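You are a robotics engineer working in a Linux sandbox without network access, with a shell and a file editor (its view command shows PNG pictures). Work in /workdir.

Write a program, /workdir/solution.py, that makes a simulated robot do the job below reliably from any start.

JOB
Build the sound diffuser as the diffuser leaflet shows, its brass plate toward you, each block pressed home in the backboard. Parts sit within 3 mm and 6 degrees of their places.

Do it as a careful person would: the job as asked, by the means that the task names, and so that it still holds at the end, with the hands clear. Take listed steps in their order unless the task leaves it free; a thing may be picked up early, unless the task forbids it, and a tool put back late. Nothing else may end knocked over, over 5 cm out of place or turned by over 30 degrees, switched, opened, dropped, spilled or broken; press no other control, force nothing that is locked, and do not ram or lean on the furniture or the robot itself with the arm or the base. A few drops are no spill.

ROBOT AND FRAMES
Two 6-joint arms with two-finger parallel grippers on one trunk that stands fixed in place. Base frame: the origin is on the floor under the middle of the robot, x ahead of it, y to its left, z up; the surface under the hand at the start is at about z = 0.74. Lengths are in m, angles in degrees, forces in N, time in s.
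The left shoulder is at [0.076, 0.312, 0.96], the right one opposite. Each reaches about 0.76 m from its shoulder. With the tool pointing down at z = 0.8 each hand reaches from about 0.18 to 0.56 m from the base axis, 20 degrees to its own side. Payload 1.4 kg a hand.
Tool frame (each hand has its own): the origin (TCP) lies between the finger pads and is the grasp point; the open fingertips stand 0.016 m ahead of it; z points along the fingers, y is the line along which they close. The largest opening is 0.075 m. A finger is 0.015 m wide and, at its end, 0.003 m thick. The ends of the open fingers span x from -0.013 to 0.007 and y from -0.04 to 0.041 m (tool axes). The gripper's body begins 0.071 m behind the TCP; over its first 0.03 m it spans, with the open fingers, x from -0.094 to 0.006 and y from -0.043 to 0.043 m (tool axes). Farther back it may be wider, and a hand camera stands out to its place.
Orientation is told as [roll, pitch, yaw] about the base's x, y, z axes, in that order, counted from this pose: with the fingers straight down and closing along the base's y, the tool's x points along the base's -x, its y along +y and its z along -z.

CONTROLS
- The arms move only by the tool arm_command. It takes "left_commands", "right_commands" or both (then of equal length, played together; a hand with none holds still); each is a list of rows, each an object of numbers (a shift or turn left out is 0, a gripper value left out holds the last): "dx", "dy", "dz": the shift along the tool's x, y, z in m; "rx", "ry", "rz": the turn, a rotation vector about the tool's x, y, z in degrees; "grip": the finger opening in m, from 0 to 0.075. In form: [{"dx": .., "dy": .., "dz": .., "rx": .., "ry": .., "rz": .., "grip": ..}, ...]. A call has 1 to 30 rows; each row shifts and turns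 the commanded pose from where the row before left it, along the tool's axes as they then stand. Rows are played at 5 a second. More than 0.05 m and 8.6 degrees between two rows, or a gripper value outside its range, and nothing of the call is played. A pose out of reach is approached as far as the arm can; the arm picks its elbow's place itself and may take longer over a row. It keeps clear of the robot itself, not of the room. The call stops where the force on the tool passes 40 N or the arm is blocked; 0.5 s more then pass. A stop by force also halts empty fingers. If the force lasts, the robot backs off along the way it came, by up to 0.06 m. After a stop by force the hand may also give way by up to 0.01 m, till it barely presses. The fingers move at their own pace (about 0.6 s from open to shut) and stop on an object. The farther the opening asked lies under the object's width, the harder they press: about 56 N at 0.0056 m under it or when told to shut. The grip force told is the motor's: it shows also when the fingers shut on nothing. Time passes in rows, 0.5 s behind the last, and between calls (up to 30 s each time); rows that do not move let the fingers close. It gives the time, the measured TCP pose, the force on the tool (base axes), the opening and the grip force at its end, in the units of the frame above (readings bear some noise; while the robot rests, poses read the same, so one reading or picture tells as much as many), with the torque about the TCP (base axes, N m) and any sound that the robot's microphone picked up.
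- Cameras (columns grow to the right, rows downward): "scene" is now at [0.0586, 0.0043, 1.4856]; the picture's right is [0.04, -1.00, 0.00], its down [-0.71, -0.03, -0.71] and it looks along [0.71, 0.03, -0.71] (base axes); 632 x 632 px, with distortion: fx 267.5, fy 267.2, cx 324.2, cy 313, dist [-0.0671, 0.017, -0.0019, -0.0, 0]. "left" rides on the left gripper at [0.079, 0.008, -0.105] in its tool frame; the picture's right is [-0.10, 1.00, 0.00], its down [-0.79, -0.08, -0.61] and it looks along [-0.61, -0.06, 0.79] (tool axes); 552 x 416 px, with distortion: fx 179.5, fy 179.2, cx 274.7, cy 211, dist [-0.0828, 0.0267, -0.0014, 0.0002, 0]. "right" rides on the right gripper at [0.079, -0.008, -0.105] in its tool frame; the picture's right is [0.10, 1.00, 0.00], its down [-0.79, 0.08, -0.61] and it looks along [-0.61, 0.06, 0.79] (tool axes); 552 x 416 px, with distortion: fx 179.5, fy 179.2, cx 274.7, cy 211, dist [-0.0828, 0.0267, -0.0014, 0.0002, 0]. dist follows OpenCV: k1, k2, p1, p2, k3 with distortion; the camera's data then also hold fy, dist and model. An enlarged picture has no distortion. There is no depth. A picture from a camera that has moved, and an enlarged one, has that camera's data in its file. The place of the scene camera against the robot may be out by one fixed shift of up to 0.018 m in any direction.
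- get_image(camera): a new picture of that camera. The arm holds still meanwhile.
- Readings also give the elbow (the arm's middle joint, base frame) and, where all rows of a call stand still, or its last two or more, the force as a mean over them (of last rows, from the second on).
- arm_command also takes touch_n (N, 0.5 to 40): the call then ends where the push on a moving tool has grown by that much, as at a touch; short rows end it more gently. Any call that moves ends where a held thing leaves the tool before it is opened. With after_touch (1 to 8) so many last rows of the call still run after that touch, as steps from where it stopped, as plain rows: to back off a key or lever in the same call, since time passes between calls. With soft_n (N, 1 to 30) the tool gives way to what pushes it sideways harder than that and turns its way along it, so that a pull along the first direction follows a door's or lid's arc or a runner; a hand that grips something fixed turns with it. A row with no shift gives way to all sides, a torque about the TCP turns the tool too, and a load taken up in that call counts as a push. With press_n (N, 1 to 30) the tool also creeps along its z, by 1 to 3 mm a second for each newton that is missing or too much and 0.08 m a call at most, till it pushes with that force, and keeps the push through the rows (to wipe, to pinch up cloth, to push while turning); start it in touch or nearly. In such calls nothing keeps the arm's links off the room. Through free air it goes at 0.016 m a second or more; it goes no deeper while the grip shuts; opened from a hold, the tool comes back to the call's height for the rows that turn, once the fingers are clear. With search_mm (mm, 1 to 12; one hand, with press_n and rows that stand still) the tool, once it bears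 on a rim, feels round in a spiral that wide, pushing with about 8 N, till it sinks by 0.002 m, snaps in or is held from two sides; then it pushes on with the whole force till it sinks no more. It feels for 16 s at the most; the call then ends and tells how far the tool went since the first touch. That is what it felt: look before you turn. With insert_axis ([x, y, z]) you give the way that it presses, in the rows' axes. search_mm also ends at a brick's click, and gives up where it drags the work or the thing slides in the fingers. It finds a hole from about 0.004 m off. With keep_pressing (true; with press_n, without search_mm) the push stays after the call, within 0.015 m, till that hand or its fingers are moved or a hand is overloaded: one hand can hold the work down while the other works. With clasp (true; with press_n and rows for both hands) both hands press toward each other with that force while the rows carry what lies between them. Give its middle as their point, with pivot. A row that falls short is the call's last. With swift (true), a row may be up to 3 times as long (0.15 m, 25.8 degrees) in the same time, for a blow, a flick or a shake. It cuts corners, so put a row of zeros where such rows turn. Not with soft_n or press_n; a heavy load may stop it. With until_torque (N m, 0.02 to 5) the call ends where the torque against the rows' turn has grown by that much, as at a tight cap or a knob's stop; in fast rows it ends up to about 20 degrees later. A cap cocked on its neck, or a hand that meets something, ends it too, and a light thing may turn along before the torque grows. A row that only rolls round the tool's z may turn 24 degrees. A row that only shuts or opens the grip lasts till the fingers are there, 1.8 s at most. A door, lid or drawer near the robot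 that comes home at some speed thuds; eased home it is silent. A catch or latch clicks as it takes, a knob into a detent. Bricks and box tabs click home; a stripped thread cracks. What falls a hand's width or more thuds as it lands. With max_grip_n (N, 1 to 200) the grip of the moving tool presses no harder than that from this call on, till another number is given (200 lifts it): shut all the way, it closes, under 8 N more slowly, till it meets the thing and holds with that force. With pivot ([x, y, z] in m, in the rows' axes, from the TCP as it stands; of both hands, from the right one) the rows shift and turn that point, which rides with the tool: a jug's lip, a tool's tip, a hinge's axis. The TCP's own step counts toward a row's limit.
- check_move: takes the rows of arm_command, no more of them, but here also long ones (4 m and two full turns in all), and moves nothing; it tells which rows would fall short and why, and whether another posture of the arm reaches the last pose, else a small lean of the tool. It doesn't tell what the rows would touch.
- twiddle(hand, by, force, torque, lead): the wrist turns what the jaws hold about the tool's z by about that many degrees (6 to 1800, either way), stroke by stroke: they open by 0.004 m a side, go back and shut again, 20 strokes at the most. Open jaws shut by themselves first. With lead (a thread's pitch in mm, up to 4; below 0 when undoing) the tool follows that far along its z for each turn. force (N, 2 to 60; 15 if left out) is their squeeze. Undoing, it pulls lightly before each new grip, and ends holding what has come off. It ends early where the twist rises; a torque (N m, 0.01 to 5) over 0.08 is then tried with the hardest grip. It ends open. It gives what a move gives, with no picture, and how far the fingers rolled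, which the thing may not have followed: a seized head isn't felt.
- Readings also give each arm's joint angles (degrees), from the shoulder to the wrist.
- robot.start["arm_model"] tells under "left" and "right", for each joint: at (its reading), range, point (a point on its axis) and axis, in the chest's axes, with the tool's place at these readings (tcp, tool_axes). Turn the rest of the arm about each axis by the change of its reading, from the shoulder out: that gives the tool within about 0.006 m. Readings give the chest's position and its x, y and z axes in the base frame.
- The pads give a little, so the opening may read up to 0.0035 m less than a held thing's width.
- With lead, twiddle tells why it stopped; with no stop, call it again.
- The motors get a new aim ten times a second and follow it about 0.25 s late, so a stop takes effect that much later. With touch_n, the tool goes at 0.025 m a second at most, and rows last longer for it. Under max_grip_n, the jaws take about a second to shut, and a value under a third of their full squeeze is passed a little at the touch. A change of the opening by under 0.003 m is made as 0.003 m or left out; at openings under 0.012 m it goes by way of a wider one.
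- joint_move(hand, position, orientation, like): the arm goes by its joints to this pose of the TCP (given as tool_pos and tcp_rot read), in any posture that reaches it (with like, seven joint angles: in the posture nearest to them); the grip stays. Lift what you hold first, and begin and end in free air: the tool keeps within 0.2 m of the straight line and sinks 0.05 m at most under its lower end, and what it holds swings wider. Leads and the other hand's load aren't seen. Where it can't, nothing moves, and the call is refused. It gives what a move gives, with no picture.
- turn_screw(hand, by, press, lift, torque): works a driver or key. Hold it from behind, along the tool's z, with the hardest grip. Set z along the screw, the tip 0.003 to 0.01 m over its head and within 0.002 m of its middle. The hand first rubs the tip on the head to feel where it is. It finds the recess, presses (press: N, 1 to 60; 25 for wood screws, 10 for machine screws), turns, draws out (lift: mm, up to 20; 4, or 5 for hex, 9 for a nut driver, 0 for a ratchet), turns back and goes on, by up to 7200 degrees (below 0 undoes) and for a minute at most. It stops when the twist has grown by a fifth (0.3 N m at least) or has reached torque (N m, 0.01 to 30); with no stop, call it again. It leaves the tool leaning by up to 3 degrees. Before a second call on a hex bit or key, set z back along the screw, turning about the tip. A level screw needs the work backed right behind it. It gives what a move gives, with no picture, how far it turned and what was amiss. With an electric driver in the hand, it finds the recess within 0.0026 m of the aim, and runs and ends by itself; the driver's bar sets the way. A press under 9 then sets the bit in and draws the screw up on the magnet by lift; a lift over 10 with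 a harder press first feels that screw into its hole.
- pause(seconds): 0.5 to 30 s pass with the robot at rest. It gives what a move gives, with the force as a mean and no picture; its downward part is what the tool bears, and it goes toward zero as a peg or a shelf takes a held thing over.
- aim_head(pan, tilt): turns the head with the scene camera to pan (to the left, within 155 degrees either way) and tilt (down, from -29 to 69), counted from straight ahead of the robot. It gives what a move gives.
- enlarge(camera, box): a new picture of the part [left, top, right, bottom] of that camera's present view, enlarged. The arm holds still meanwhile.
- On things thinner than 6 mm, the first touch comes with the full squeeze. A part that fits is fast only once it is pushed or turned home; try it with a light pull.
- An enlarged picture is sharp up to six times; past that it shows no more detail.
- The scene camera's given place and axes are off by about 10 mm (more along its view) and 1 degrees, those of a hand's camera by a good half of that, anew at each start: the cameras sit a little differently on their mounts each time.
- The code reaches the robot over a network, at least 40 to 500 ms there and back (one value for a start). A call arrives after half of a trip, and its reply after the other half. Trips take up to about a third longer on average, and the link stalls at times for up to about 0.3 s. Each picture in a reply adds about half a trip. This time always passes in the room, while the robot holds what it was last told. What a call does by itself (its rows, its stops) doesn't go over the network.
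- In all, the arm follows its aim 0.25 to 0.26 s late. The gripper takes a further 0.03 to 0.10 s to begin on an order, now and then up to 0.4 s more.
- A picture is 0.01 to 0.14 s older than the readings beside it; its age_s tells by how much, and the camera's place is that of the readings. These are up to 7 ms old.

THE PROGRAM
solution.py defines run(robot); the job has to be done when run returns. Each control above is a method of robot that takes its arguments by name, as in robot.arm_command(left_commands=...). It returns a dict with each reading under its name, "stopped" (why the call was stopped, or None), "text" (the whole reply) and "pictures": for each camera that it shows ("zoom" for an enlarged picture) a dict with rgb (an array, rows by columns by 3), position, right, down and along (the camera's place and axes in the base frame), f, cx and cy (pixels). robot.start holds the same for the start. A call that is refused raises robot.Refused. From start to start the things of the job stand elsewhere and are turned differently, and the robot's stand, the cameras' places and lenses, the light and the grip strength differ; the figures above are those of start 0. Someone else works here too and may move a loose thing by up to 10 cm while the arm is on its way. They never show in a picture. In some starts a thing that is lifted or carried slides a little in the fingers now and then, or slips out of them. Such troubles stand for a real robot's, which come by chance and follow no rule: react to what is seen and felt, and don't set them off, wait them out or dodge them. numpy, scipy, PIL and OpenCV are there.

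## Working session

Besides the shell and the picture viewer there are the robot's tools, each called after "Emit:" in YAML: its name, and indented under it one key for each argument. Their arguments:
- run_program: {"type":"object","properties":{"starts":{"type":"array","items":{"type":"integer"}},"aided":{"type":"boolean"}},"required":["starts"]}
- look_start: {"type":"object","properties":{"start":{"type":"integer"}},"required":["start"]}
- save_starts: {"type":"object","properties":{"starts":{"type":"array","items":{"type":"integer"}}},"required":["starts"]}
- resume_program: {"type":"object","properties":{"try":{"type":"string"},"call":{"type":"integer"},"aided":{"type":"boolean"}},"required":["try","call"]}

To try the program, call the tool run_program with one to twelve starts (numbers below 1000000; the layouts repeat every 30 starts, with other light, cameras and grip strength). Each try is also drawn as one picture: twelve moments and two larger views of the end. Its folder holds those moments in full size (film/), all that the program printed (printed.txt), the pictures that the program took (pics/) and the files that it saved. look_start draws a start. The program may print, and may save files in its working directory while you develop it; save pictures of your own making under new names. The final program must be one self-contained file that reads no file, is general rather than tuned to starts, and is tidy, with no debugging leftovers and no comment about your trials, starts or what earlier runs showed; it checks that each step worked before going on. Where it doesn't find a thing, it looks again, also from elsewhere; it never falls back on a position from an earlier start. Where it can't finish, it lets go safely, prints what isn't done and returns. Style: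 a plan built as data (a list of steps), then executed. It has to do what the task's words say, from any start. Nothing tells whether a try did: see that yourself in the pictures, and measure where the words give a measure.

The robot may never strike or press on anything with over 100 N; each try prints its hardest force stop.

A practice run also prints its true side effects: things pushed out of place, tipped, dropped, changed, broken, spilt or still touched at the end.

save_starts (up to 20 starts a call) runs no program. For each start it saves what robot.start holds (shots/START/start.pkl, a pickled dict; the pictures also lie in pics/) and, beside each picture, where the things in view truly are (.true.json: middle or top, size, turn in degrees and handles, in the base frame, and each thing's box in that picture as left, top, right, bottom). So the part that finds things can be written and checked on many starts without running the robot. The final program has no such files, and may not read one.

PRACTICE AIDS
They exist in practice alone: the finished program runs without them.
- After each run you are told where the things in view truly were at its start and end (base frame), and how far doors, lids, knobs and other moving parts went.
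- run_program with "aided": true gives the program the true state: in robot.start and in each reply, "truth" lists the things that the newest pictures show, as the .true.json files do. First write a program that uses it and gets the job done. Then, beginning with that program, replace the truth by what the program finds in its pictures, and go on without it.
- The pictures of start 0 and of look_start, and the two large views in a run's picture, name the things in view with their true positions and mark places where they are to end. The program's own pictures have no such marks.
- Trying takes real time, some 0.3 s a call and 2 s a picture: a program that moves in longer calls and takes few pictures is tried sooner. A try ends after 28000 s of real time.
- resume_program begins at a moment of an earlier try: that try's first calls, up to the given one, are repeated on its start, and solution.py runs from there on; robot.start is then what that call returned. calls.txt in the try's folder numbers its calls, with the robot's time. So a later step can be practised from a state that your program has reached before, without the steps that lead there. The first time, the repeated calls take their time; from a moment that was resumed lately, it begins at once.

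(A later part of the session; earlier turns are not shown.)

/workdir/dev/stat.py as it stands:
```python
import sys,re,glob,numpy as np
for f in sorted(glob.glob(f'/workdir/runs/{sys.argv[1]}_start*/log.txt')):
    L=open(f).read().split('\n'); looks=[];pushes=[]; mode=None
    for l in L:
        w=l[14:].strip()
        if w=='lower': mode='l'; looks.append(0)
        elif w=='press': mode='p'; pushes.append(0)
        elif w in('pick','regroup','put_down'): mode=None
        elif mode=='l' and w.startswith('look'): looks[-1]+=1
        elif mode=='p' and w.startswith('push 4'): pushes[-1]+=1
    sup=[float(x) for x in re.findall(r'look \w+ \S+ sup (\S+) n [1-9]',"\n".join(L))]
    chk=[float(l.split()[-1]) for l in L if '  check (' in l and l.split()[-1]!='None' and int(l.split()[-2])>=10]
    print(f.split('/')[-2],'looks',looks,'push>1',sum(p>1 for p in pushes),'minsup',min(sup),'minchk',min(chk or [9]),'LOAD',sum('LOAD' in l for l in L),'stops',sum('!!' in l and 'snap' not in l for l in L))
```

Emit:
run_program:
  starts: [83,84,85,86,87,88,89,90,91,92,93,94]

```text
start 83: the program ran to its end; ended at 499 s after 355 calls; force stops 0; side effects: none; picture: runs/040_start83/film.png
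truly, at the start (base frame, m): short block middle [0.45, 0.22, 0.768], turned -93.0 degrees; tall block middle [0.61, -0.29, 0.793], turned -93.0 degrees; medium block middle [0.53, -0.215, 0.781], turned -91.0 degrees; tall block middle [0.51, 0.295, 0.793], turned -90.0 degrees; short block middle [0.45, -0.215, 0.768], turned -89.0 degrees; medium block middle [0.45, 0.145, 0.781], turned -83.0 degrees; extra tall block middle [0.53, 0.22, 0.806], turned -86.0 degrees; short block middle [0.53, 0.145, 0.768], turned -88.0 degrees; extra tall block middle [0.51, -0.365, 0.806], turned -83.0 degrees; tall block middle [0.45, -0.29, 0.793], turned -94.0 degrees; short block middle [0.61, 0.145, 0.768], turned -95.0 degrees; extra tall block middle [0.61, 0.22, 0.806], turned -88.0 degrees; medium block middle [0.61, -0.215, 0.781], turned -96.0 degrees; tall block middle [0.53, -0.29, 0.793], turned -97.0 degrees; diffuser backboard middle [0.52, -0.035, 0.761], turned -90.0 degrees; diffuser tray middle [0.56, -0.035, 0.751], turned -90.0 degrees
truly, at the end (base frame, m): short block middle [0.519, -0.077, 0.779], turned -89.0 degrees; tall block middle [0.561, -0.119, 0.804], turned -90.0 degrees; medium block middle [0.477, -0.035, 0.791], turned -90.0 degrees; tall block middle [0.561, 0.049, 0.804], turned -90.0 degrees; short block middle [0.477, -0.119, 0.779], turned -90.0 degrees; medium block middle [0.519, 0.049, 0.791], turned -90.0 degrees; extra tall block middle [0.519, 0.007, 0.816], turned -89.0 degrees; short block middle [0.477, 0.049, 0.779], turned -90.0 degrees; extra tall block middle [0.519, -0.119, 0.816], turned -90.0 degrees; tall block middle [0.477, 0.007, 0.804], turned -90.0 degrees; short block middle [0.561, 0.007, 0.779],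 turned -89.0 degrees; extra tall block middle [0.561, -0.035, 0.816], turned -89.0 degrees; medium block middle [0.561, -0.077, 0.791], turned -90.0 degrees; tall block middle [0.477, -0.077, 0.804], turned -90.0 degrees; reel deck zero button middle [0.258, 0.625, 0.894], slid to -0.0 (shut 0.0, open 0.002); reel deck stop button middle [0.216, 0.625, 0.894], slid to -0.0 (shut 0.0, open 0.002)
truly, parts that move: reel deck zero button slides from 0 (shut) to 2 (open) mm: -0 at the start, -0 to -0 on the way, -0 at the end; reel deck stop button slides from 0 (shut) to 2 (open) mm: -0 at the start, -0 to -0 on the way, -0 at the end
The diffuser is built.

start 84: the program ran to its end; ended at 604 s after 348 calls; force stops 0; side effects: none; picture: runs/040_start84/film.png
truly, at the start (base frame, m): short block middle [0.45, 0.22, 0.768], turned -93.0 degrees; tall block middle [0.61, -0.29, 0.793], turned -93.0 degrees; medium block middle [0.53, -0.215, 0.781], turned -91.0 degrees; tall block middle [0.51, 0.295, 0.793], turned -90.0 degrees; short block middle [0.45, -0.215, 0.768], turned -89.0 degrees; medium block middle [0.45, 0.145, 0.781], turned -83.0 degrees; extra tall block middle [0.53, 0.22, 0.806], turned -86.0 degrees; short block middle [0.53, 0.145, 0.768], turned -88.0 degrees; extra tall block middle [0.51, -0.365, 0.806], turned -83.0 degrees; tall block middle [0.45, -0.29, 0.793], turned -94.0 degrees; short block middle [0.61, 0.145, 0.768], turned -95.0 degrees; extra tall block middle [0.61, 0.22, 0.806], turned -88.0 degrees; medium block middle [0.61, -0.215, 0.781], turned -96.0 degrees; tall block middle [0.53, -0.29, 0.793], turned -97.0 degrees; reel deck zero button middle [0.258, 0.625, 0.894], slid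 to -0.0 (shut 0.0, open 0.002); reel deck stop button middle [0.216, 0.625, 0.894], slid to -0.0 (shut 0.0, open 0.002)
truly, at the end (base frame, m): short block middle [0.477, 0.049, 0.779], turned -90.0 degrees; tall block middle [0.562, -0.119, 0.804], turned -90.0 degrees; medium block middle [0.477, -0.035, 0.791], turned -90.0 degrees; tall block middle [0.561, 0.049, 0.804], turned -90.0 degrees; short block middle [0.478, -0.119, 0.779], turned -90.0 degrees; medium block middle [0.519, 0.049, 0.791], turned -90.0 degrees; extra tall block middle [0.519, 0.007, 0.816], turned -89.0 degrees; short block middle [0.519, -0.077, 0.779], turned -89.0 degrees; extra tall block middle [0.52, -0.119, 0.816], turned -90.0 degrees; tall block middle [0.477, 0.007, 0.804], turned -90.0 degrees; extra tall block middle [0.561, -0.035, 0.816], turned -89.0 degrees; medium block middle [0.561, -0.077, 0.791], turned -90.0 degrees; tall block middle [0.477, -0.077, 0.804], turned -90.0 degrees; reel deck zero button middle [0.258, 0.625, 0.894], slid to -0.0 (shut 0.0, open 0.002); reel deck stop button middle [0.216, 0.625, 0.894], slid to -0.0 (shut 0.0, open 0.002); reel deck play button middle [0.174, 0.625, 0.894], slid to -0.0 (shut 0.0, open 0.002)
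truly, parts that move: reel deck zero button slides from 0 (shut) to 2 (open) mm: -0 at the start, -0 to -0 on the way, -0 at the end; reel deck stop button slides from 0 (shut) to 2 (open) mm: -0 at the start, -0 to -0 on the way, -0 at the end; reel deck play button slides from 0 (shut) to 2 (open) mm: -0 at the start, -0 to -0 on the way, -0 at the end
The diffuser is built.

start 85: the program ran to its end; ended at 566 s after 346 calls; force stops 0; side effects: none; picture: runs/040_start85/film.png
truly, at the start (base frame, m): short block middle [0.45, 0.22, 0.768], turned -93.0 degrees; tall block middle [0.61, -0.29, 0.793], turned -93.0 degrees; medium block middle [0.53, -0.215, 0.781], turned -91.0 degrees; tall block middle [0.51, 0.295, 0.793], turned -90.0 degrees; short block middle [0.45, -0.215, 0.768], turned -89.0 degrees; medium block middle [0.45, 0.145, 0.781], turned -83.0 degrees; extra tall block middle [0.53, 0.22, 0.806], turned -86.0 degrees; short block middle [0.53, 0.145, 0.768], turned -88.0 degrees; extra tall block middle [0.51, -0.365, 0.806], turned -83.0 degrees; tall block middle [0.45, -0.29, 0.793], turned -94.0 degrees; short block middle [0.61, 0.145, 0.768], turned -95.0 degrees; extra tall block middle [0.61, 0.22, 0.806], turned -88.0 degrees; medium block middle [0.61, -0.215, 0.781], turned -96.0 degrees; tall block middle [0.53, -0.29, 0.793], turned -97.0 degrees; diffuser backboard middle [0.52, -0.035, 0.761], turned -90.0 degrees; diffuser tray middle [0.56, -0.035, 0.751], turned -90.0 degrees
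truly, at the end (base frame, m): short block middle [0.519, -0.077, 0.779], turned -90.0 degrees; tall block middle [0.477, -0.077, 0.804], turned -91.0 degrees; medium block middle [0.477, -0.035, 0.791], turned -91.0 degrees; tall block middle [0.561, 0.049, 0.804], turned -90.0 degrees; short block middle [0.477, -0.119, 0.779], turned -90.0 degrees; medium block middle [0.519, 0.049, 0.791], turned -90.0 degrees; extra tall block middle [0.519, 0.007, 0.816], turned -90.0 degrees; short block middle [0.477, 0.049, 0.779], turned -90.0 degrees; extra tall block middle [0.519, -0.119, 0.816], turned -90.0 degrees; tall block middle [0.477, 0.007, 0.804], turned -90.0 degrees; short block middle [0.561, 0.007, 0.779], turned -90.0 degrees; extra tall block middle [0.561, -0.035, 0.816], turned -90.0 degrees; medium block middle [0.561, -0.077, 0.791], turned -90.0 degrees; tall block middle [0.561, -0.119, 0.804], turned -91.0 degrees; reel deck zero button middle [0.258, 0.625, 0.894], slid to -0.0 (shut 0.0, open 0.002); reel deck stop button middle [0.216, 0.625, 0.894], slid to -0.0 (shut 0.0, open 0.002)
truly, parts that move: reel deck zero button slides from 0 (shut) to 2 (open) mm: -0 at the start, -0 to -0 on the way, -0 at the end; reel deck stop button slides from 0 (shut) to 2 (open) mm: -0 at the start, -0 to -0 on the way, -0 at the end
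The diffuser is built.

start 86: the program ran to its end; ended at 519 s after 357 calls; force stops 0; side effects: none; picture: runs/040_start86/film.png
truly, at the start (base frame, m): short block middle [0.45, 0.22, 0.768], turned -93.0 degrees; tall block middle [0.61, -0.29, 0.793], turned -93.0 degrees; medium block middle [0.53, -0.215, 0.781], turned -91.0 degrees; tall block middle [0.51, 0.295, 0.793], turned -90.0 degrees; short block middle [0.45, -0.215, 0.768], turned -89.0 degrees; medium block middle [0.45, 0.145, 0.781], turned -83.0 degrees; extra tall block middle [0.53, 0.22, 0.806], turned -86.0 degrees; short block middle [0.53, 0.145, 0.768], turned -88.0 degrees; extra tall block middle [0.51, -0.365, 0.806], turned -83.0 degrees; tall block middle [0.45, -0.29, 0.793], turned -94.0 degrees; short block middle [0.61, 0.145, 0.768], turned -95.0 degrees; extra tall block middle [0.61, 0.22, 0.806], turned -88.0 degrees; medium block middle [0.61, -0.215, 0.781], turned -96.0 degrees; tall block middle [0.53, -0.29, 0.793], turned -97.0 degrees; reel deck zero button middle [0.258, 0.625, 0.894], slid to -0.0 (shut 0.0, open 0.002); reel deck stop button middle [0.216, 0.625, 0.894], slid to -0.0 (shut 0.0, open 0.002)
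truly, at the end (base frame, m): short block middle [0.519, -0.077, 0.779], turned -89.0 degrees; tall block middle [0.477, -0.077, 0.804], turned -90.0 degrees; medium block middle [0.477, -0.035, 0.791], turned -90.0 degrees; tall block middle [0.56, 0.049, 0.804], turned -90.0 degrees; short block middle [0.477, -0.119, 0.779], turned -90.0 degrees; medium block middle [0.518, 0.049, 0.791], turned -90.0 degrees; extra tall block middle [0.561, -0.035, 0.816], turned -89.0 degrees; short block middle [0.476, 0.049, 0.779], turned -89.0 degrees; extra tall block middle [0.519, -0.119, 0.816], turned -89.0 degrees; tall block middle [0.561, -0.119, 0.804], turned -90.0 degrees; extra tall block middle [0.519, 0.007, 0.816], turned -89.0 degrees; medium block middle [0.561, -0.077, 0.791], turned -90.0 degrees; tall block middle [0.477, 0.007, 0.804], turned -90.0 degrees; reel deck zero button middle [0.258, 0.625, 0.894], slid to -0.0 (shut 0.0, open 0.002); reel deck stop button middle [0.216, 0.625, 0.894], slid to -0.0 (shut 0.0, open 0.002); reel deck play button middle [0.174, 0.625, 0.894], slid to -0.0 (shut 0.0, open 0.002)
truly, parts that move: reel deck zero button slides from 0 (shut) to 2 (open) mm: -0 at the start, -0 to -0 on the way, -0 at the end; reel deck stop button slides from 0 (shut) to 2 (open) mm: -0 at the start, -0 to -0 on the way, -0 at the end; reel deck play button slides from 0 (shut) to 2 (open) mm: -0 at the start, -0 to -0 on the way, -0 at the end
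The diffuser is built.

start 87: the program ran to its end; ended at 500 s after 360 calls; force stops 0; side effects: none; picture: runs/040_start87/film.png
truly, at the start (base frame, m): short block middle [0.45, 0.22, 0.768], turned -93.0 degrees; tall block middle [0.61, -0.29, 0.793], turned -93.0 degrees; medium block middle [0.53, -0.215, 0.781], turned -91.0 degrees; tall block middle [0.51, 0.295, 0.793], turned -90.0 degrees; short block middle [0.45, -0.215, 0.768], turned -89.0 degrees; medium block middle [0.45, 0.145, 0.781], turned -83.0 degrees; extra tall block middle [0.53, 0.22, 0.806], turned -86.0 degrees; short block middle [0.53, 0.145, 0.768], turned -88.0 degrees; extra tall block middle [0.51, -0.365, 0.806], turned -83.0 degrees; tall block middle [0.45, -0.29, 0.793], turned -94.0 degrees; short block middle [0.61, 0.145, 0.768], turned -95.0 degrees; extra tall block middle [0.61, 0.22, 0.806], turned -88.0 degrees; medium block middle [0.61, -0.215, 0.781], turned -96.0 degrees; tall block middle [0.53, -0.29, 0.793], turned -97.0 degrees; reel deck zero button middle [0.258, 0.625, 0.894], slid to -0.0 (shut 0.0, open 0.002); reel deck stop button middle [0.216, 0.625, 0.894], slid to -0.0 (shut 0.0, open 0.002)
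truly, at the end (base frame, m): short block middle [0.519, -0.077, 0.779], turned -90.0 degrees; tall block middle [0.477, -0.077, 0.804], turned -91.0 degrees; medium block middle [0.478, -0.035, 0.791], turned -90.0 degrees; tall block middle [0.562, 0.048, 0.804], turned -90.0 degrees; short block middle [0.477, -0.119, 0.779], turned -90.0 degrees; medium block middle [0.52, 0.049, 0.791], turned -90.0 degrees; extra tall block middle [0.52, 0.007, 0.816], turned -89.0 degrees; short block middle [0.478, 0.049, 0.779], turned -90.0 degrees; extra tall block middle [0.519, -0.119, 0.816], turned -91.0 degrees; tall block middle [0.561, -0.12, 0.804], turned -91.0 degrees; extra tall block middle [0.562, -0.036, 0.816], turned -90.0 degrees; medium block middle [0.561, -0.078, 0.791], turned -90.0 degrees; tall block middle [0.478, 0.007, 0.804], turned -90.0 degrees; reel deck zero button middle [0.258, 0.625, 0.894], slid to -0.0 (shut 0.0, open 0.002); reel deck stop button middle [0.216, 0.625, 0.894], slid to -0.0 (shut 0.0, open 0.002); reel deck play button middle [0.174, 0.625, 0.894], slid to -0.0 (shut 0.0, open 0.002)
truly, parts that move: reel deck zero button slides from 0 (shut) to 2 (open) mm: -0 at the start, -0 to -0 on the way, -0 at the end; reel deck stop button slides from 0 (shut) to 2 (open) mm: -0 at the start, -0 to -0 on the way, -0 at the end; reel deck play button slides from 0 (shut) to 2 (open) mm: -0 at the start, -0 to -0 on the way, -0 at the end
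Seat the short block of row 3, column 1: the short block is not where it was
The diffuser is built.

start 88: the program ran to its end; ended at 479 s after 351 calls; force stops 0; side effects: none; picture: runs/040_start88/film.png
truly, at the start (base frame, m): short block middle [0.45, 0.22, 0.768], turned -93.0 degrees; tall block middle [0.61, -0.29, 0.793], turned -93.0 degrees; medium block middle [0.53, -0.215, 0.781], turned -91.0 degrees; tall block middle [0.51, 0.295, 0.793], turned -90.0 degrees; short block middle [0.45, -0.215, 0.768], turned -89.0 degrees; medium block middle [0.45, 0.145, 0.781], turned -83.0 degrees; extra tall block middle [0.53, 0.22, 0.806], turned -86.0 degrees; short block middle [0.53, 0.145, 0.768], turned -88.0 degrees; extra tall block middle [0.51, -0.365, 0.806], turned -83.0 degrees; tall block middle [0.45, -0.29, 0.793], turned -94.0 degrees; short block middle [0.61, 0.145, 0.768], turned -95.0 degrees; extra tall block middle [0.61, 0.22, 0.806], turned -88.0 degrees; medium block middle [0.61, -0.215, 0.781], turned -96.0 degrees; tall block middle [0.53, -0.29, 0.793], turned -97.0 degrees; reel deck zero button middle [0.258, 0.625, 0.894], slid to -0.0 (shut 0.0, open 0.002); reel deck stop button middle [0.216, 0.625, 0.894], slid to -0.0 (shut 0.0, open 0.002)
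truly, at the end (base frame, m): short block middle [0.519, -0.076, 0.779], turned -90.0 degrees; tall block middle [0.477, 0.008, 0.804], turned -90.0 degrees; medium block middle [0.477, -0.034, 0.791], turned -90.0 degrees; tall block middle [0.561, 0.049, 0.804], turned -91.0 degrees; short block middle [0.477, -0.118, 0.779], turned -90.0 degrees; medium block middle [0.519, 0.05, 0.791], turned -90.0 degrees; extra tall block middle [0.519, 0.008, 0.816], turned -90.0 degrees; short block middle [0.477, 0.05, 0.779], turned -90.0 degrees; extra tall block middle [0.519, -0.118, 0.816], turned -91.0 degrees; tall block middle [0.561, -0.119, 0.804], turned -90.0 degrees; extra tall block middle [0.561, -0.035, 0.816], turned -90.0 degrees; medium block middle [0.561, -0.077, 0.791], turned -90.0 degrees; tall block middle [0.477, -0.076, 0.804], turned -91.0 degrees; reel deck zero button middle [0.258, 0.625, 0.894], slid to -0.0 (shut 0.0, open 0.002); reel deck stop button middle [0.216, 0.625, 0.894], slid to -0.0 (shut 0.0, open 0.002); reel deck play button middle [0.174, 0.625, 0.894], slid to -0.0 (shut 0.0, open 0.002)
truly, parts that move: reel deck zero button slides from 0 (shut) to 2 (open) mm: -0 at the start, -0 to -0 on the way, -0 at the end; reel deck stop button slides from 0 (shut) to 2 (open) mm: -0 at the start, -0 to -0 on the way, -0 at the end; reel deck play button slides from 0 (shut) to 2 (open) mm: -0 at the start, -0 to -0 on the way, -0 at the end
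The diffuser is built.

start 89: the program ran to its end; ended at 516 s after 363 calls; force stops 0; side effects: none; picture: runs/040_start89/film.png
truly, at the start (base frame, m): short block middle [0.45, 0.22, 0.768], turned -93.0 degrees; tall block middle [0.61, -0.29, 0.793], turned -93.0 degrees; medium block middle [0.53, -0.215, 0.781], turned -91.0 degrees; tall block middle [0.51, 0.295, 0.793], turned -90.0 degrees; short block middle [0.45, -0.215, 0.768], turned -89.0 degrees; medium block middle [0.45, 0.145, 0.781], turned -83.0 degrees; extra tall block middle [0.53, 0.22, 0.806], turned -86.0 degrees; short block middle [0.53, 0.145, 0.768], turned -88.0 degrees; extra tall block middle [0.51, -0.365, 0.806], turned -83.0 degrees; tall block middle [0.45, -0.29, 0.793], turned -94.0 degrees; short block middle [0.61, 0.145, 0.768], turned -95.0 degrees; extra tall block middle [0.61, 0.22, 0.806], turned -88.0 degrees; medium block middle [0.61, -0.215, 0.781], turned -96.0 degrees; tall block middle [0.53, -0.29, 0.793], turned -97.0 degrees; diffuser backboard middle [0.52, -0.035, 0.761], turned -90.0 degrees; diffuser tray middle [0.56, -0.035, 0.751], turned -90.0 degrees
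truly, at the end (base frame, m): short block middle [0.518, -0.077, 0.779], turned -89.0 degrees; tall block middle [0.476, 0.007, 0.804], turned -90.0 degrees; medium block middle [0.476, -0.035, 0.791], turned -90.0 degrees; tall block middle [0.56, 0.049, 0.804], turned -90.0 degrees; short block middle [0.477, -0.119, 0.779], turned -90.0 degrees; medium block middle [0.518, 0.049, 0.791], turned -90.0 degrees; extra tall block middle [0.56, -0.035, 0.816], turned -90.0 degrees; short block middle [0.476, 0.049, 0.779], turned -90.0 degrees; extra tall block middle [0.519, -0.119, 0.816], turned -90.0 degrees; tall block middle [0.561, -0.119, 0.804], turned -90.0 degrees; short block middle [0.56, 0.007, 0.779], turned -90.0 degrees; extra tall block middle [0.518, 0.007, 0.816], turned -89.0 degrees; medium block middle [0.56, -0.077, 0.791], turned -90.0 degrees; tall block middle [0.476, -0.077, 0.804], turned -90.0 degrees; reel deck zero button middle [0.258, 0.625, 0.894], slid to -0.0 (shut 0.0, open 0.002); reel deck stop button middle [0.216, 0.625, 0.894], slid to -0.0 (shut 0.0, open 0.002)
truly, parts that move: reel deck zero button slides from 0 (shut) to 2 (open) mm: -0 at the start, -0 to -0 on the way, -0 at the end; reel deck rewind button slides from 0 (shut) to 2 (open) mm: -0 at the start, -0 to -0 on the way, -0 at the end; reel deck stop button slides from 0 (shut) to 2 (open) mm: -0 at the start, -0 to -0 on the way, -0 at the end
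The diffuser is built.

start 90: the program ran to its end; ended at 635 s after 403 calls; force stops 0; side effects: none; picture: runs/040_start90/film.png
truly, at the start (base frame, m): short block middle [0.45, 0.22, 0.768], turned -93.0 degrees; tall block middle [0.61, -0.29, 0.793], turned -93.0 degrees; medium block middle [0.53, -0.215, 0.781], turned -91.0 degrees; tall block middle [0.51, 0.295, 0.793], turned -90.0 degrees; short block middle [0.45, -0.215, 0.768], turned -89.0 degrees; medium block middle [0.45, 0.145, 0.781], turned -83.0 degrees; extra tall block middle [0.53, 0.22, 0.806], turned -86.0 degrees; short block middle [0.53, 0.145, 0.768], turned -88.0 degrees; extra tall block middle [0.51, -0.365, 0.806], turned -83.0 degrees; tall block middle [0.45, -0.29, 0.793], turned -94.0 degrees; short block middle [0.61, 0.145, 0.768], turned -95.0 degrees; extra tall block middle [0.61, 0.22, 0.806], turned -88.0 degrees; medium block middle [0.61, -0.215, 0.781], turned -96.0 degrees; tall block middle [0.53, -0.29, 0.793], turned -97.0 degrees; reel deck zero button middle [0.258, 0.625, 0.894], slid to -0.0 (shut 0.0, open 0.002); reel deck stop button middle [0.216, 0.625, 0.894], slid to -0.0 (shut 0.0, open 0.002)
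truly, at the end (base frame, m): short block middle [0.519, -0.077, 0.779], turned -89.0 degrees; tall block middle [0.477, -0.077, 0.804], turned 0.0 degrees; medium block middle [0.477, -0.035, 0.791], turned -90.0 degrees; tall block middle [0.561, 0.049, 0.804], turned -90.0 degrees; short block middle [0.477, -0.119, 0.779], turned -90.0 degrees; medium block middle [0.519, 0.049, 0.791], turned -90.0 degrees; extra tall block middle [0.519, 0.007, 0.816], turned -89.0 degrees; short block middle [0.477, 0.049, 0.779], turned -90.0 degrees; extra tall block middle [0.519, -0.119, 0.816], turned -90.0 degrees; tall block middle [0.561, -0.119, 0.804], turned -91.0 degrees; extra tall block middle [0.561, -0.035, 0.816], turned -89.0 degrees; medium block middle [0.561, -0.077, 0.791], turned -90.0 degrees; tall block middle [0.477, 0.007, 0.804], turned -91.0 degrees; reel deck zero button middle [0.258, 0.625, 0.894], slid to -0.0 (shut 0.0, open 0.002); reel deck stop button middle [0.216, 0.625, 0.894], slid to -0.0 (shut 0.0, open 0.002); reel deck play button middle [0.174, 0.625, 0.894], slid to -0.0 (shut 0.0, open 0.002)
truly, parts that move: reel deck zero button slides from 0 (shut) to 2 (open) mm: -0 at the start, -0 to -0 on the way, -0 at the end; reel deck stop button slides from 0 (shut) to 2 (open) mm: -0 at the start, -0 to -0 on the way, -0 at the end; reel deck play button slides from 0 (shut) to 2 (open) mm: -0 at the start, -0 to -0 on the way, -0 at the end
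Seat the short block of row 2, column 4: the short block is not where it was
Seat the tall block of row 3, column 4: the tall block has slipped out of the right hand
The diffuser is built.

start 91: the program ran to its end; ended at 584 s after 358 calls; force stops 0; side effects: none; picture: runs/040_start91/film.png
truly, at the start (base frame, m): short block middle [0.45, 0.22, 0.768], turned -93.0 degrees; tall block middle [0.61, -0.29, 0.793], turned -93.0 degrees; medium block middle [0.53, -0.215, 0.781], turned -91.0 degrees; tall block middle [0.51, 0.295, 0.793], turned -90.0 degrees; short block middle [0.45, -0.215, 0.768], turned -89.0 degrees; medium block middle [0.45, 0.145, 0.781], turned -83.0 degrees; extra tall block middle [0.53, 0.22, 0.806], turned -86.0 degrees; short block middle [0.53, 0.145, 0.768], turned -88.0 degrees; extra tall block middle [0.51, -0.365, 0.806], turned -83.0 degrees; tall block middle [0.45, -0.29, 0.793], turned -94.0 degrees; short block middle [0.61, 0.145, 0.768], turned -95.0 degrees; extra tall block middle [0.61, 0.22, 0.806], turned -88.0 degrees; medium block middle [0.61, -0.215, 0.781], turned -96.0 degrees; tall block middle [0.53, -0.29, 0.793], turned -97.0 degrees; diffuser backboard middle [0.52, -0.035, 0.761], turned -90.0 degrees; diffuser tray middle [0.56, -0.035, 0.751], turned -90.0 degrees
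truly, at the end (base frame, m): short block middle [0.52, -0.077, 0.779], turned -89.0 degrees; tall block middle [0.562, -0.118, 0.804], turned -90.0 degrees; medium block middle [0.477, -0.035, 0.791], turned -90.0 degrees; tall block middle [0.561, 0.05, 0.804], turned -90.0 degrees; short block middle [0.478, -0.119, 0.779], turned -90.0 degrees; medium block middle [0.519, 0.049, 0.791], turned -90.0 degrees; extra tall block middle [0.519, 0.007, 0.816], turned -88.0 degrees; short block middle [0.477, 0.049, 0.779], turned -90.0 degrees; extra tall block middle [0.52, -0.119, 0.816], turned -89.0 degrees; tall block middle [0.477, 0.007, 0.804], turned -90.0 degrees; short block middle [0.561, 0.008, 0.779], turned -89.0 degrees; extra tall block middle [0.561, -0.034, 0.816], turned -89.0 degrees; medium block middle [0.562, -0.076, 0.791], turned -90.0 degrees; tall block middle [0.478, -0.077, 0.804], turned -90.0 degrees; reel deck zero button middle [0.258, 0.625, 0.894], slid to -0.0 (shut 0.0, open 0.002); reel deck stop button middle [0.216, 0.625, 0.894], slid to -0.0 (shut 0.0, open 0.002)
truly, parts that move: reel deck zero button slides from 0 (shut) to 2 (open) mm: -0 at the start, -0 to -0 on the way, -0 at the end; reel deck stop button slides from 0 (shut) to 2 (open) mm: -0 at the start, -0 to -0 on the way, -0 at the end
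Seat the tall block of row 1, column 5: the tall block has slipped out of the right hand
The diffuser is built.

start 92: the program ran to its end; ended at 584 s after 370 calls; force stops 0; side effects: none; picture: runs/040_start92/film.png
truly, at the start (base frame, m): short block middle [0.45, 0.22, 0.768], turned -93.0 degrees; tall block middle [0.61, -0.29, 0.793], turned -93.0 degrees; medium block middle [0.53, -0.215, 0.781], turned -91.0 degrees; tall block middle [0.51, 0.295, 0.793], turned -90.0 degrees; short block middle [0.45, -0.215, 0.768], turned -89.0 degrees; medium block middle [0.45, 0.145, 0.781], turned -83.0 degrees; extra tall block middle [0.53, 0.22, 0.806], turned -86.0 degrees; short block middle [0.53, 0.145, 0.768], turned -88.0 degrees; extra tall block middle [0.51, -0.365, 0.806], turned -83.0 degrees; tall block middle [0.45, -0.29, 0.793], turned -94.0 degrees; short block middle [0.61, 0.145, 0.768], turned -95.0 degrees; extra tall block middle [0.61, 0.22, 0.806], turned -88.0 degrees; medium block middle [0.61, -0.215, 0.781], turned -96.0 degrees; tall block middle [0.53, -0.29, 0.793], turned -97.0 degrees; reel deck zero button middle [0.258, 0.625, 0.894], slid to -0.0 (shut 0.0, open 0.002); reel deck stop button middle [0.216, 0.625, 0.894], slid to -0.0 (shut 0.0, open 0.002)
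truly, at the end (base frame, m): short block middle [0.518, -0.077, 0.779], turned -90.0 degrees; tall block middle [0.476, 0.007, 0.804], turned -91.0 degrees; medium block middle [0.476, -0.035, 0.791], turned -91.0 degrees; tall block middle [0.56, 0.048, 0.804], turned -90.0 degrees; short block middle [0.475, -0.119, 0.779], turned -90.0 degrees; medium block middle [0.518, 0.049, 0.791], turned -90.0 degrees; extra tall block middle [0.56, -0.036, 0.816], turned -90.0 degrees; short block middle [0.476, 0.049, 0.779], turned -90.0 degrees; extra tall block middle [0.517, -0.119, 0.816], turned -90.0 degrees; tall block middle [0.559, -0.12, 0.804], turned -91.0 degrees; extra tall block middle [0.518, 0.007, 0.816], turned -90.0 degrees; medium block middle [0.56, -0.078, 0.791], turned -90.0 degrees; tall block middle [0.476, -0.077, 0.804], turned -91.0 degrees; reel deck zero button middle [0.258, 0.625, 0.894], slid to -0.0 (shut 0.0, open 0.002); reel deck stop button middle [0.216, 0.625, 0.894], slid to -0.0 (shut 0.0, open 0.002); reel deck play button middle [0.174, 0.625, 0.894], slid to -0.0 (shut 0.0, open 0.002)
truly, parts that move: reel deck zero button slides from 0 (shut) to 2 (open) mm: -0 at the start, -0 to -0 on the way, -0 at the end; reel deck stop button slides from 0 (shut) to 2 (open) mm: -0 at the start, -0 to -0 on the way, -0 at the end; reel deck play button slides from 0 (shut) to 2 (open) mm: -0 at the start, -0 to -0 on the way, -0 at the end
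The diffuser is built.

start 93: the program ran to its end; ended at 504 s after 359 calls; force stops 0; side effects: none; picture: runs/040_start93/film.png
truly, at the start (base frame, m): short block middle [0.45, 0.22, 0.768], turned -93.0 degrees; tall block middle [0.61, -0.29, 0.793], turned -93.0 degrees; medium block middle [0.53, -0.215, 0.781], turned -91.0 degrees; tall block middle [0.51, 0.295, 0.793], turned -90.0 degrees; short block middle [0.45, -0.215, 0.768], turned -89.0 degrees; medium block middle [0.45, 0.145, 0.781], turned -83.0 degrees; extra tall block middle [0.53, 0.22, 0.806], turned -86.0 degrees; short block middle [0.53, 0.145, 0.768], turned -88.0 degrees; extra tall block middle [0.51, -0.365, 0.806], turned -83.0 degrees; tall block middle [0.45, -0.29, 0.793], turned -94.0 degrees; short block middle [0.61, 0.145, 0.768], turned -95.0 degrees; extra tall block middle [0.61, 0.22, 0.806], turned -88.0 degrees; medium block middle [0.61, -0.215, 0.781], turned -96.0 degrees; tall block middle [0.53, -0.29, 0.793], turned -97.0 degrees; diffuser backboard middle [0.52, -0.035, 0.761], turned -90.0 degrees; diffuser tray middle [0.56, -0.035, 0.751], turned -90.0 degrees
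truly, at the end (base frame, m): short block middle [0.519, -0.076, 0.779], turned -89.0 degrees; tall block middle [0.477, -0.077, 0.804], turned -90.0 degrees; medium block middle [0.476, -0.035, 0.791], turned -90.0 degrees; tall block middle [0.56, 0.05, 0.804], turned -90.0 degrees; short block middle [0.477, -0.119, 0.779], turned -89.0 degrees; medium block middle [0.518, 0.05, 0.791], turned -90.0 degrees; extra tall block middle [0.56, -0.034, 0.816], turned -89.0 degrees; short block middle [0.476, 0.049, 0.779], turned -90.0 degrees; extra tall block middle [0.519, -0.118, 0.816], turned -90.0 degrees; tall block middle [0.476, 0.007, 0.804], turned -90.0 degrees; short block middle [0.56, 0.008, 0.779], turned -89.0 degrees; extra tall block middle [0.518, 0.008, 0.816], turned -88.0 degrees; medium block middle [0.561, -0.076, 0.791], turned -89.0 degrees; tall block middle [0.561, -0.118, 0.804], turned -90.0 degrees; reel deck zero button middle [0.258, 0.625, 0.894], slid to -0.0 (shut 0.0, open 0.002); reel deck stop button middle [0.216, 0.625, 0.894], slid to -0.0 (shut 0.0, open 0.002)
truly, parts that move: reel deck play button slides from 0 (shut) to 2 (open) mm: -0 at the start, -0 to -0 on the way, -0 at the end; reel deck wind button slides from 0 (shut) to 2 (open) mm: -0 at the start, -0 to -0 on the way, -0 at the end; reel deck zero button slides from 0 (shut) to 2 (open) mm: -0 at the start, -0 to -0 on the way, -0 at the end; reel deck stop button slides from 0 (shut) to 2 (open) mm: -0 at the start, -0 to -0 on the way, -0 at the end
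The diffuser is built.

start 94: the program ran to its end; ended at 510 s after 363 calls; force stops 0; side effects: none; picture: runs/040_start94/film.png
truly, at the start (base frame, m): short block middle [0.45, 0.22, 0.768], turned -93.0 degrees; tall block middle [0.61, -0.29, 0.793], turned -93.0 degrees; medium block middle [0.53, -0.215, 0.781], turned -91.0 degrees; tall block middle [0.51, 0.295, 0.793], turned -90.0 degrees; short block middle [0.45, -0.215, 0.768], turned -89.0 degrees; medium block middle [0.45, 0.145, 0.781], turned -83.0 degrees; extra tall block middle [0.53, 0.22, 0.806], turned -86.0 degrees; short block middle [0.53, 0.145, 0.768], turned -88.0 degrees; extra tall block middle [0.51, -0.365, 0.806], turned -83.0 degrees; tall block middle [0.45, -0.29, 0.793], turned -94.0 degrees; short block middle [0.61, 0.145, 0.768], turned -95.0 degrees; extra tall block middle [0.61, 0.22, 0.806], turned -88.0 degrees; medium block middle [0.61, -0.215, 0.781], turned -96.0 degrees; tall block middle [0.53, -0.29, 0.793], turned -97.0 degrees; reel deck zero button middle [0.258, 0.625, 0.894], slid to -0.0 (shut 0.0, open 0.002); reel deck stop button middle [0.216, 0.625, 0.894], slid to -0.0 (shut 0.0, open 0.002)
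truly, at the end (base frame, m): short block middle [0.518, -0.077, 0.779], turned -90.0 degrees; tall block middle [0.476, -0.077, 0.804], turned -90.0 degrees; medium block middle [0.477, -0.035, 0.791], turned -90.0 degrees; tall block middle [0.561, 0.049, 0.804], turned -91.0 degrees; short block middle [0.476, -0.119, 0.779], turned -90.0 degrees; medium block middle [0.519, 0.049, 0.791], turned -90.0 degrees; extra tall block middle [0.561, -0.035, 0.816], turned -90.0 degrees; short block middle [0.477, 0.049, 0.779], turned -90.0 degrees; extra tall block middle [0.518, -0.119, 0.816], turned -90.0 degrees; tall block middle [0.56, -0.119, 0.804], turned -91.0 degrees; extra tall block middle [0.519, 0.007, 0.816], turned -90.0 degrees; medium block middle [0.56, -0.077, 0.791], turned -90.0 degrees; tall block middle [0.477, 0.007, 0.804], turned -90.0 degrees; reel deck zero button middle [0.258, 0.625, 0.894], slid to -0.0 (shut 0.0, open 0.002); reel deck stop button middle [0.216, 0.625, 0.894], slid to -0.0 (shut 0.0, open 0.002); reel deck play button middle [0.174, 0.625, 0.894], slid to -0.0 (shut 0.0, open 0.002)
truly, parts that move: reel deck zero button slides from 0 (shut) to 2 (open) mm: -0 at the start, -0 to -0 on the way, -0 at the end; reel deck stop button slides from 0 (shut) to 2 (open) mm: -0 at the start, -0 to -0 on the way, -0 at the end; reel deck play button slides from 0 (shut) to 2 (open) mm: -0 at the start, -0 to -0 on the way, -0 at the end
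The diffuser is built.
```

```bash
cd /workdir/dev; python3 stat.py 040; grep -h "PRINT\|LOAD\|!! [^a]\|ended far" ../runs/040_start*/log.txt | grep -v "is built" | cut -c1-200
```

```text
040_start83 looks [3, 3, 3, 4, 5, 4, 4, 6, 8, 6, 6, 7, 11, 9] push>1 0 minsup 0.79 minchk 0.78 LOAD 0 stops 0
040_start84 looks [3, 3, 3, 4, 5, 5, 4, 7, 7, 6, 6, 6, 10, 8] push>1 0 minsup 0.81 minchk 0.57 LOAD 1 stops 0
040_start85 looks [3, 3, 3, 4, 5, 4, 4, 6, 6, 7, 6, 9, 10, 8] push>1 0 minsup 0.78 minchk 0.79 LOAD 0 stops 0
040_start86 looks [3, 4, 3, 4, 4, 7, 4, 6, 8, 6, 6, 9, 10, 9] push>1 0 minsup 0.77 minchk 0.62 LOAD 0 stops 0
040_start87 looks [3, 3, 3, 4, 4, 4, 4, 7, 6, 6, 6, 8, 11, 9] push>1 0 minsup 0.78 minchk 0.63 LOAD 0 stops 0
040_start88 looks [3, 4, 3, 4, 7, 4, 4, 7, 8, 6, 5, 6, 10, 8] push>1 0 minsup 0.78 minchk 0.81 LOAD 0 stops 0
040_start89 looks [3, 3, 3, 4, 4, 7, 4, 8, 6, 6, 6, 7, 11, 10] push>1 0 minsup 0.74 minchk 0.81 LOAD 0 stops 0
040_start90 looks [3, 3, 3, 4, 4, 5, 4, 10, 6, 6, 1, 6, 7, 10, 9] push>1 0 minsup 0.76 minchk 0.83 LOAD 1 stops 1
040_start91 looks [3, 3, 3, 4, 4, 4, 4, 6, 0, 6, 6, 6, 7, 12, 8] push>1 0 minsup 0.77 minchk 0.82 LOAD 2 stops 1
040_start92 looks [3, 3, 3, 4, 4, 4, 4, 11, 7, 9, 6, 7, 10, 10] push>1 0 minsup 0.77 minchk 0.74 LOAD 1 stops 0
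040_start93 looks [7, 3, 3, 4, 4, 4, 4, 8, 7, 6, 6, 7, 11, 9] push>1 1 minsup 0.76 minchk 0.8 LOAD 0 stops 0
040_start94 looks [3, 3, 3, 4, 6, 4, 4, 9, 7, 6, 6, 7, 12, 9] push>1 1 minsup 0.78 minchk 0.7 LOAD 0 stops 0
[ 252  443.4]     LOAD 0.9 tib change [0.  0.  5.3] [-0.3 -0.4  0.2]
[  55   76.7] PRINT Seat the short block of row 3, column 1: the short block is not where it was
[  38   59.9] PRINT Seat the short block of row 2, column 4: the short block is not where it was
[ 258  404.6]     LOAD 0.86 tib change [ 3.2  0.  16.1] [ 0.9  0.5 -0.7]
[ 263  412.3] PRINT Seat the tall block of row 3, column 4: the tall block has slipped out of the right hand
[  26   45.4]     LOAD 0.85 tib change [-0.1  0.3  5.8] [ 0.2  0.2 -0.2]
[ 184  311.4] PRINT Seat the tall block of row 1, column 5: the tall block has slipped out of the right hand
[ 337  550.8]     LOAD 0.89 tib change [-0.6 -0.1  4.2] [-0.1  0.2  0.1]
[ 310  493.0]     LOAD 0.94 tib change [0.2 0.1 5.1] [ 0.2 -0.3  0.1]
```

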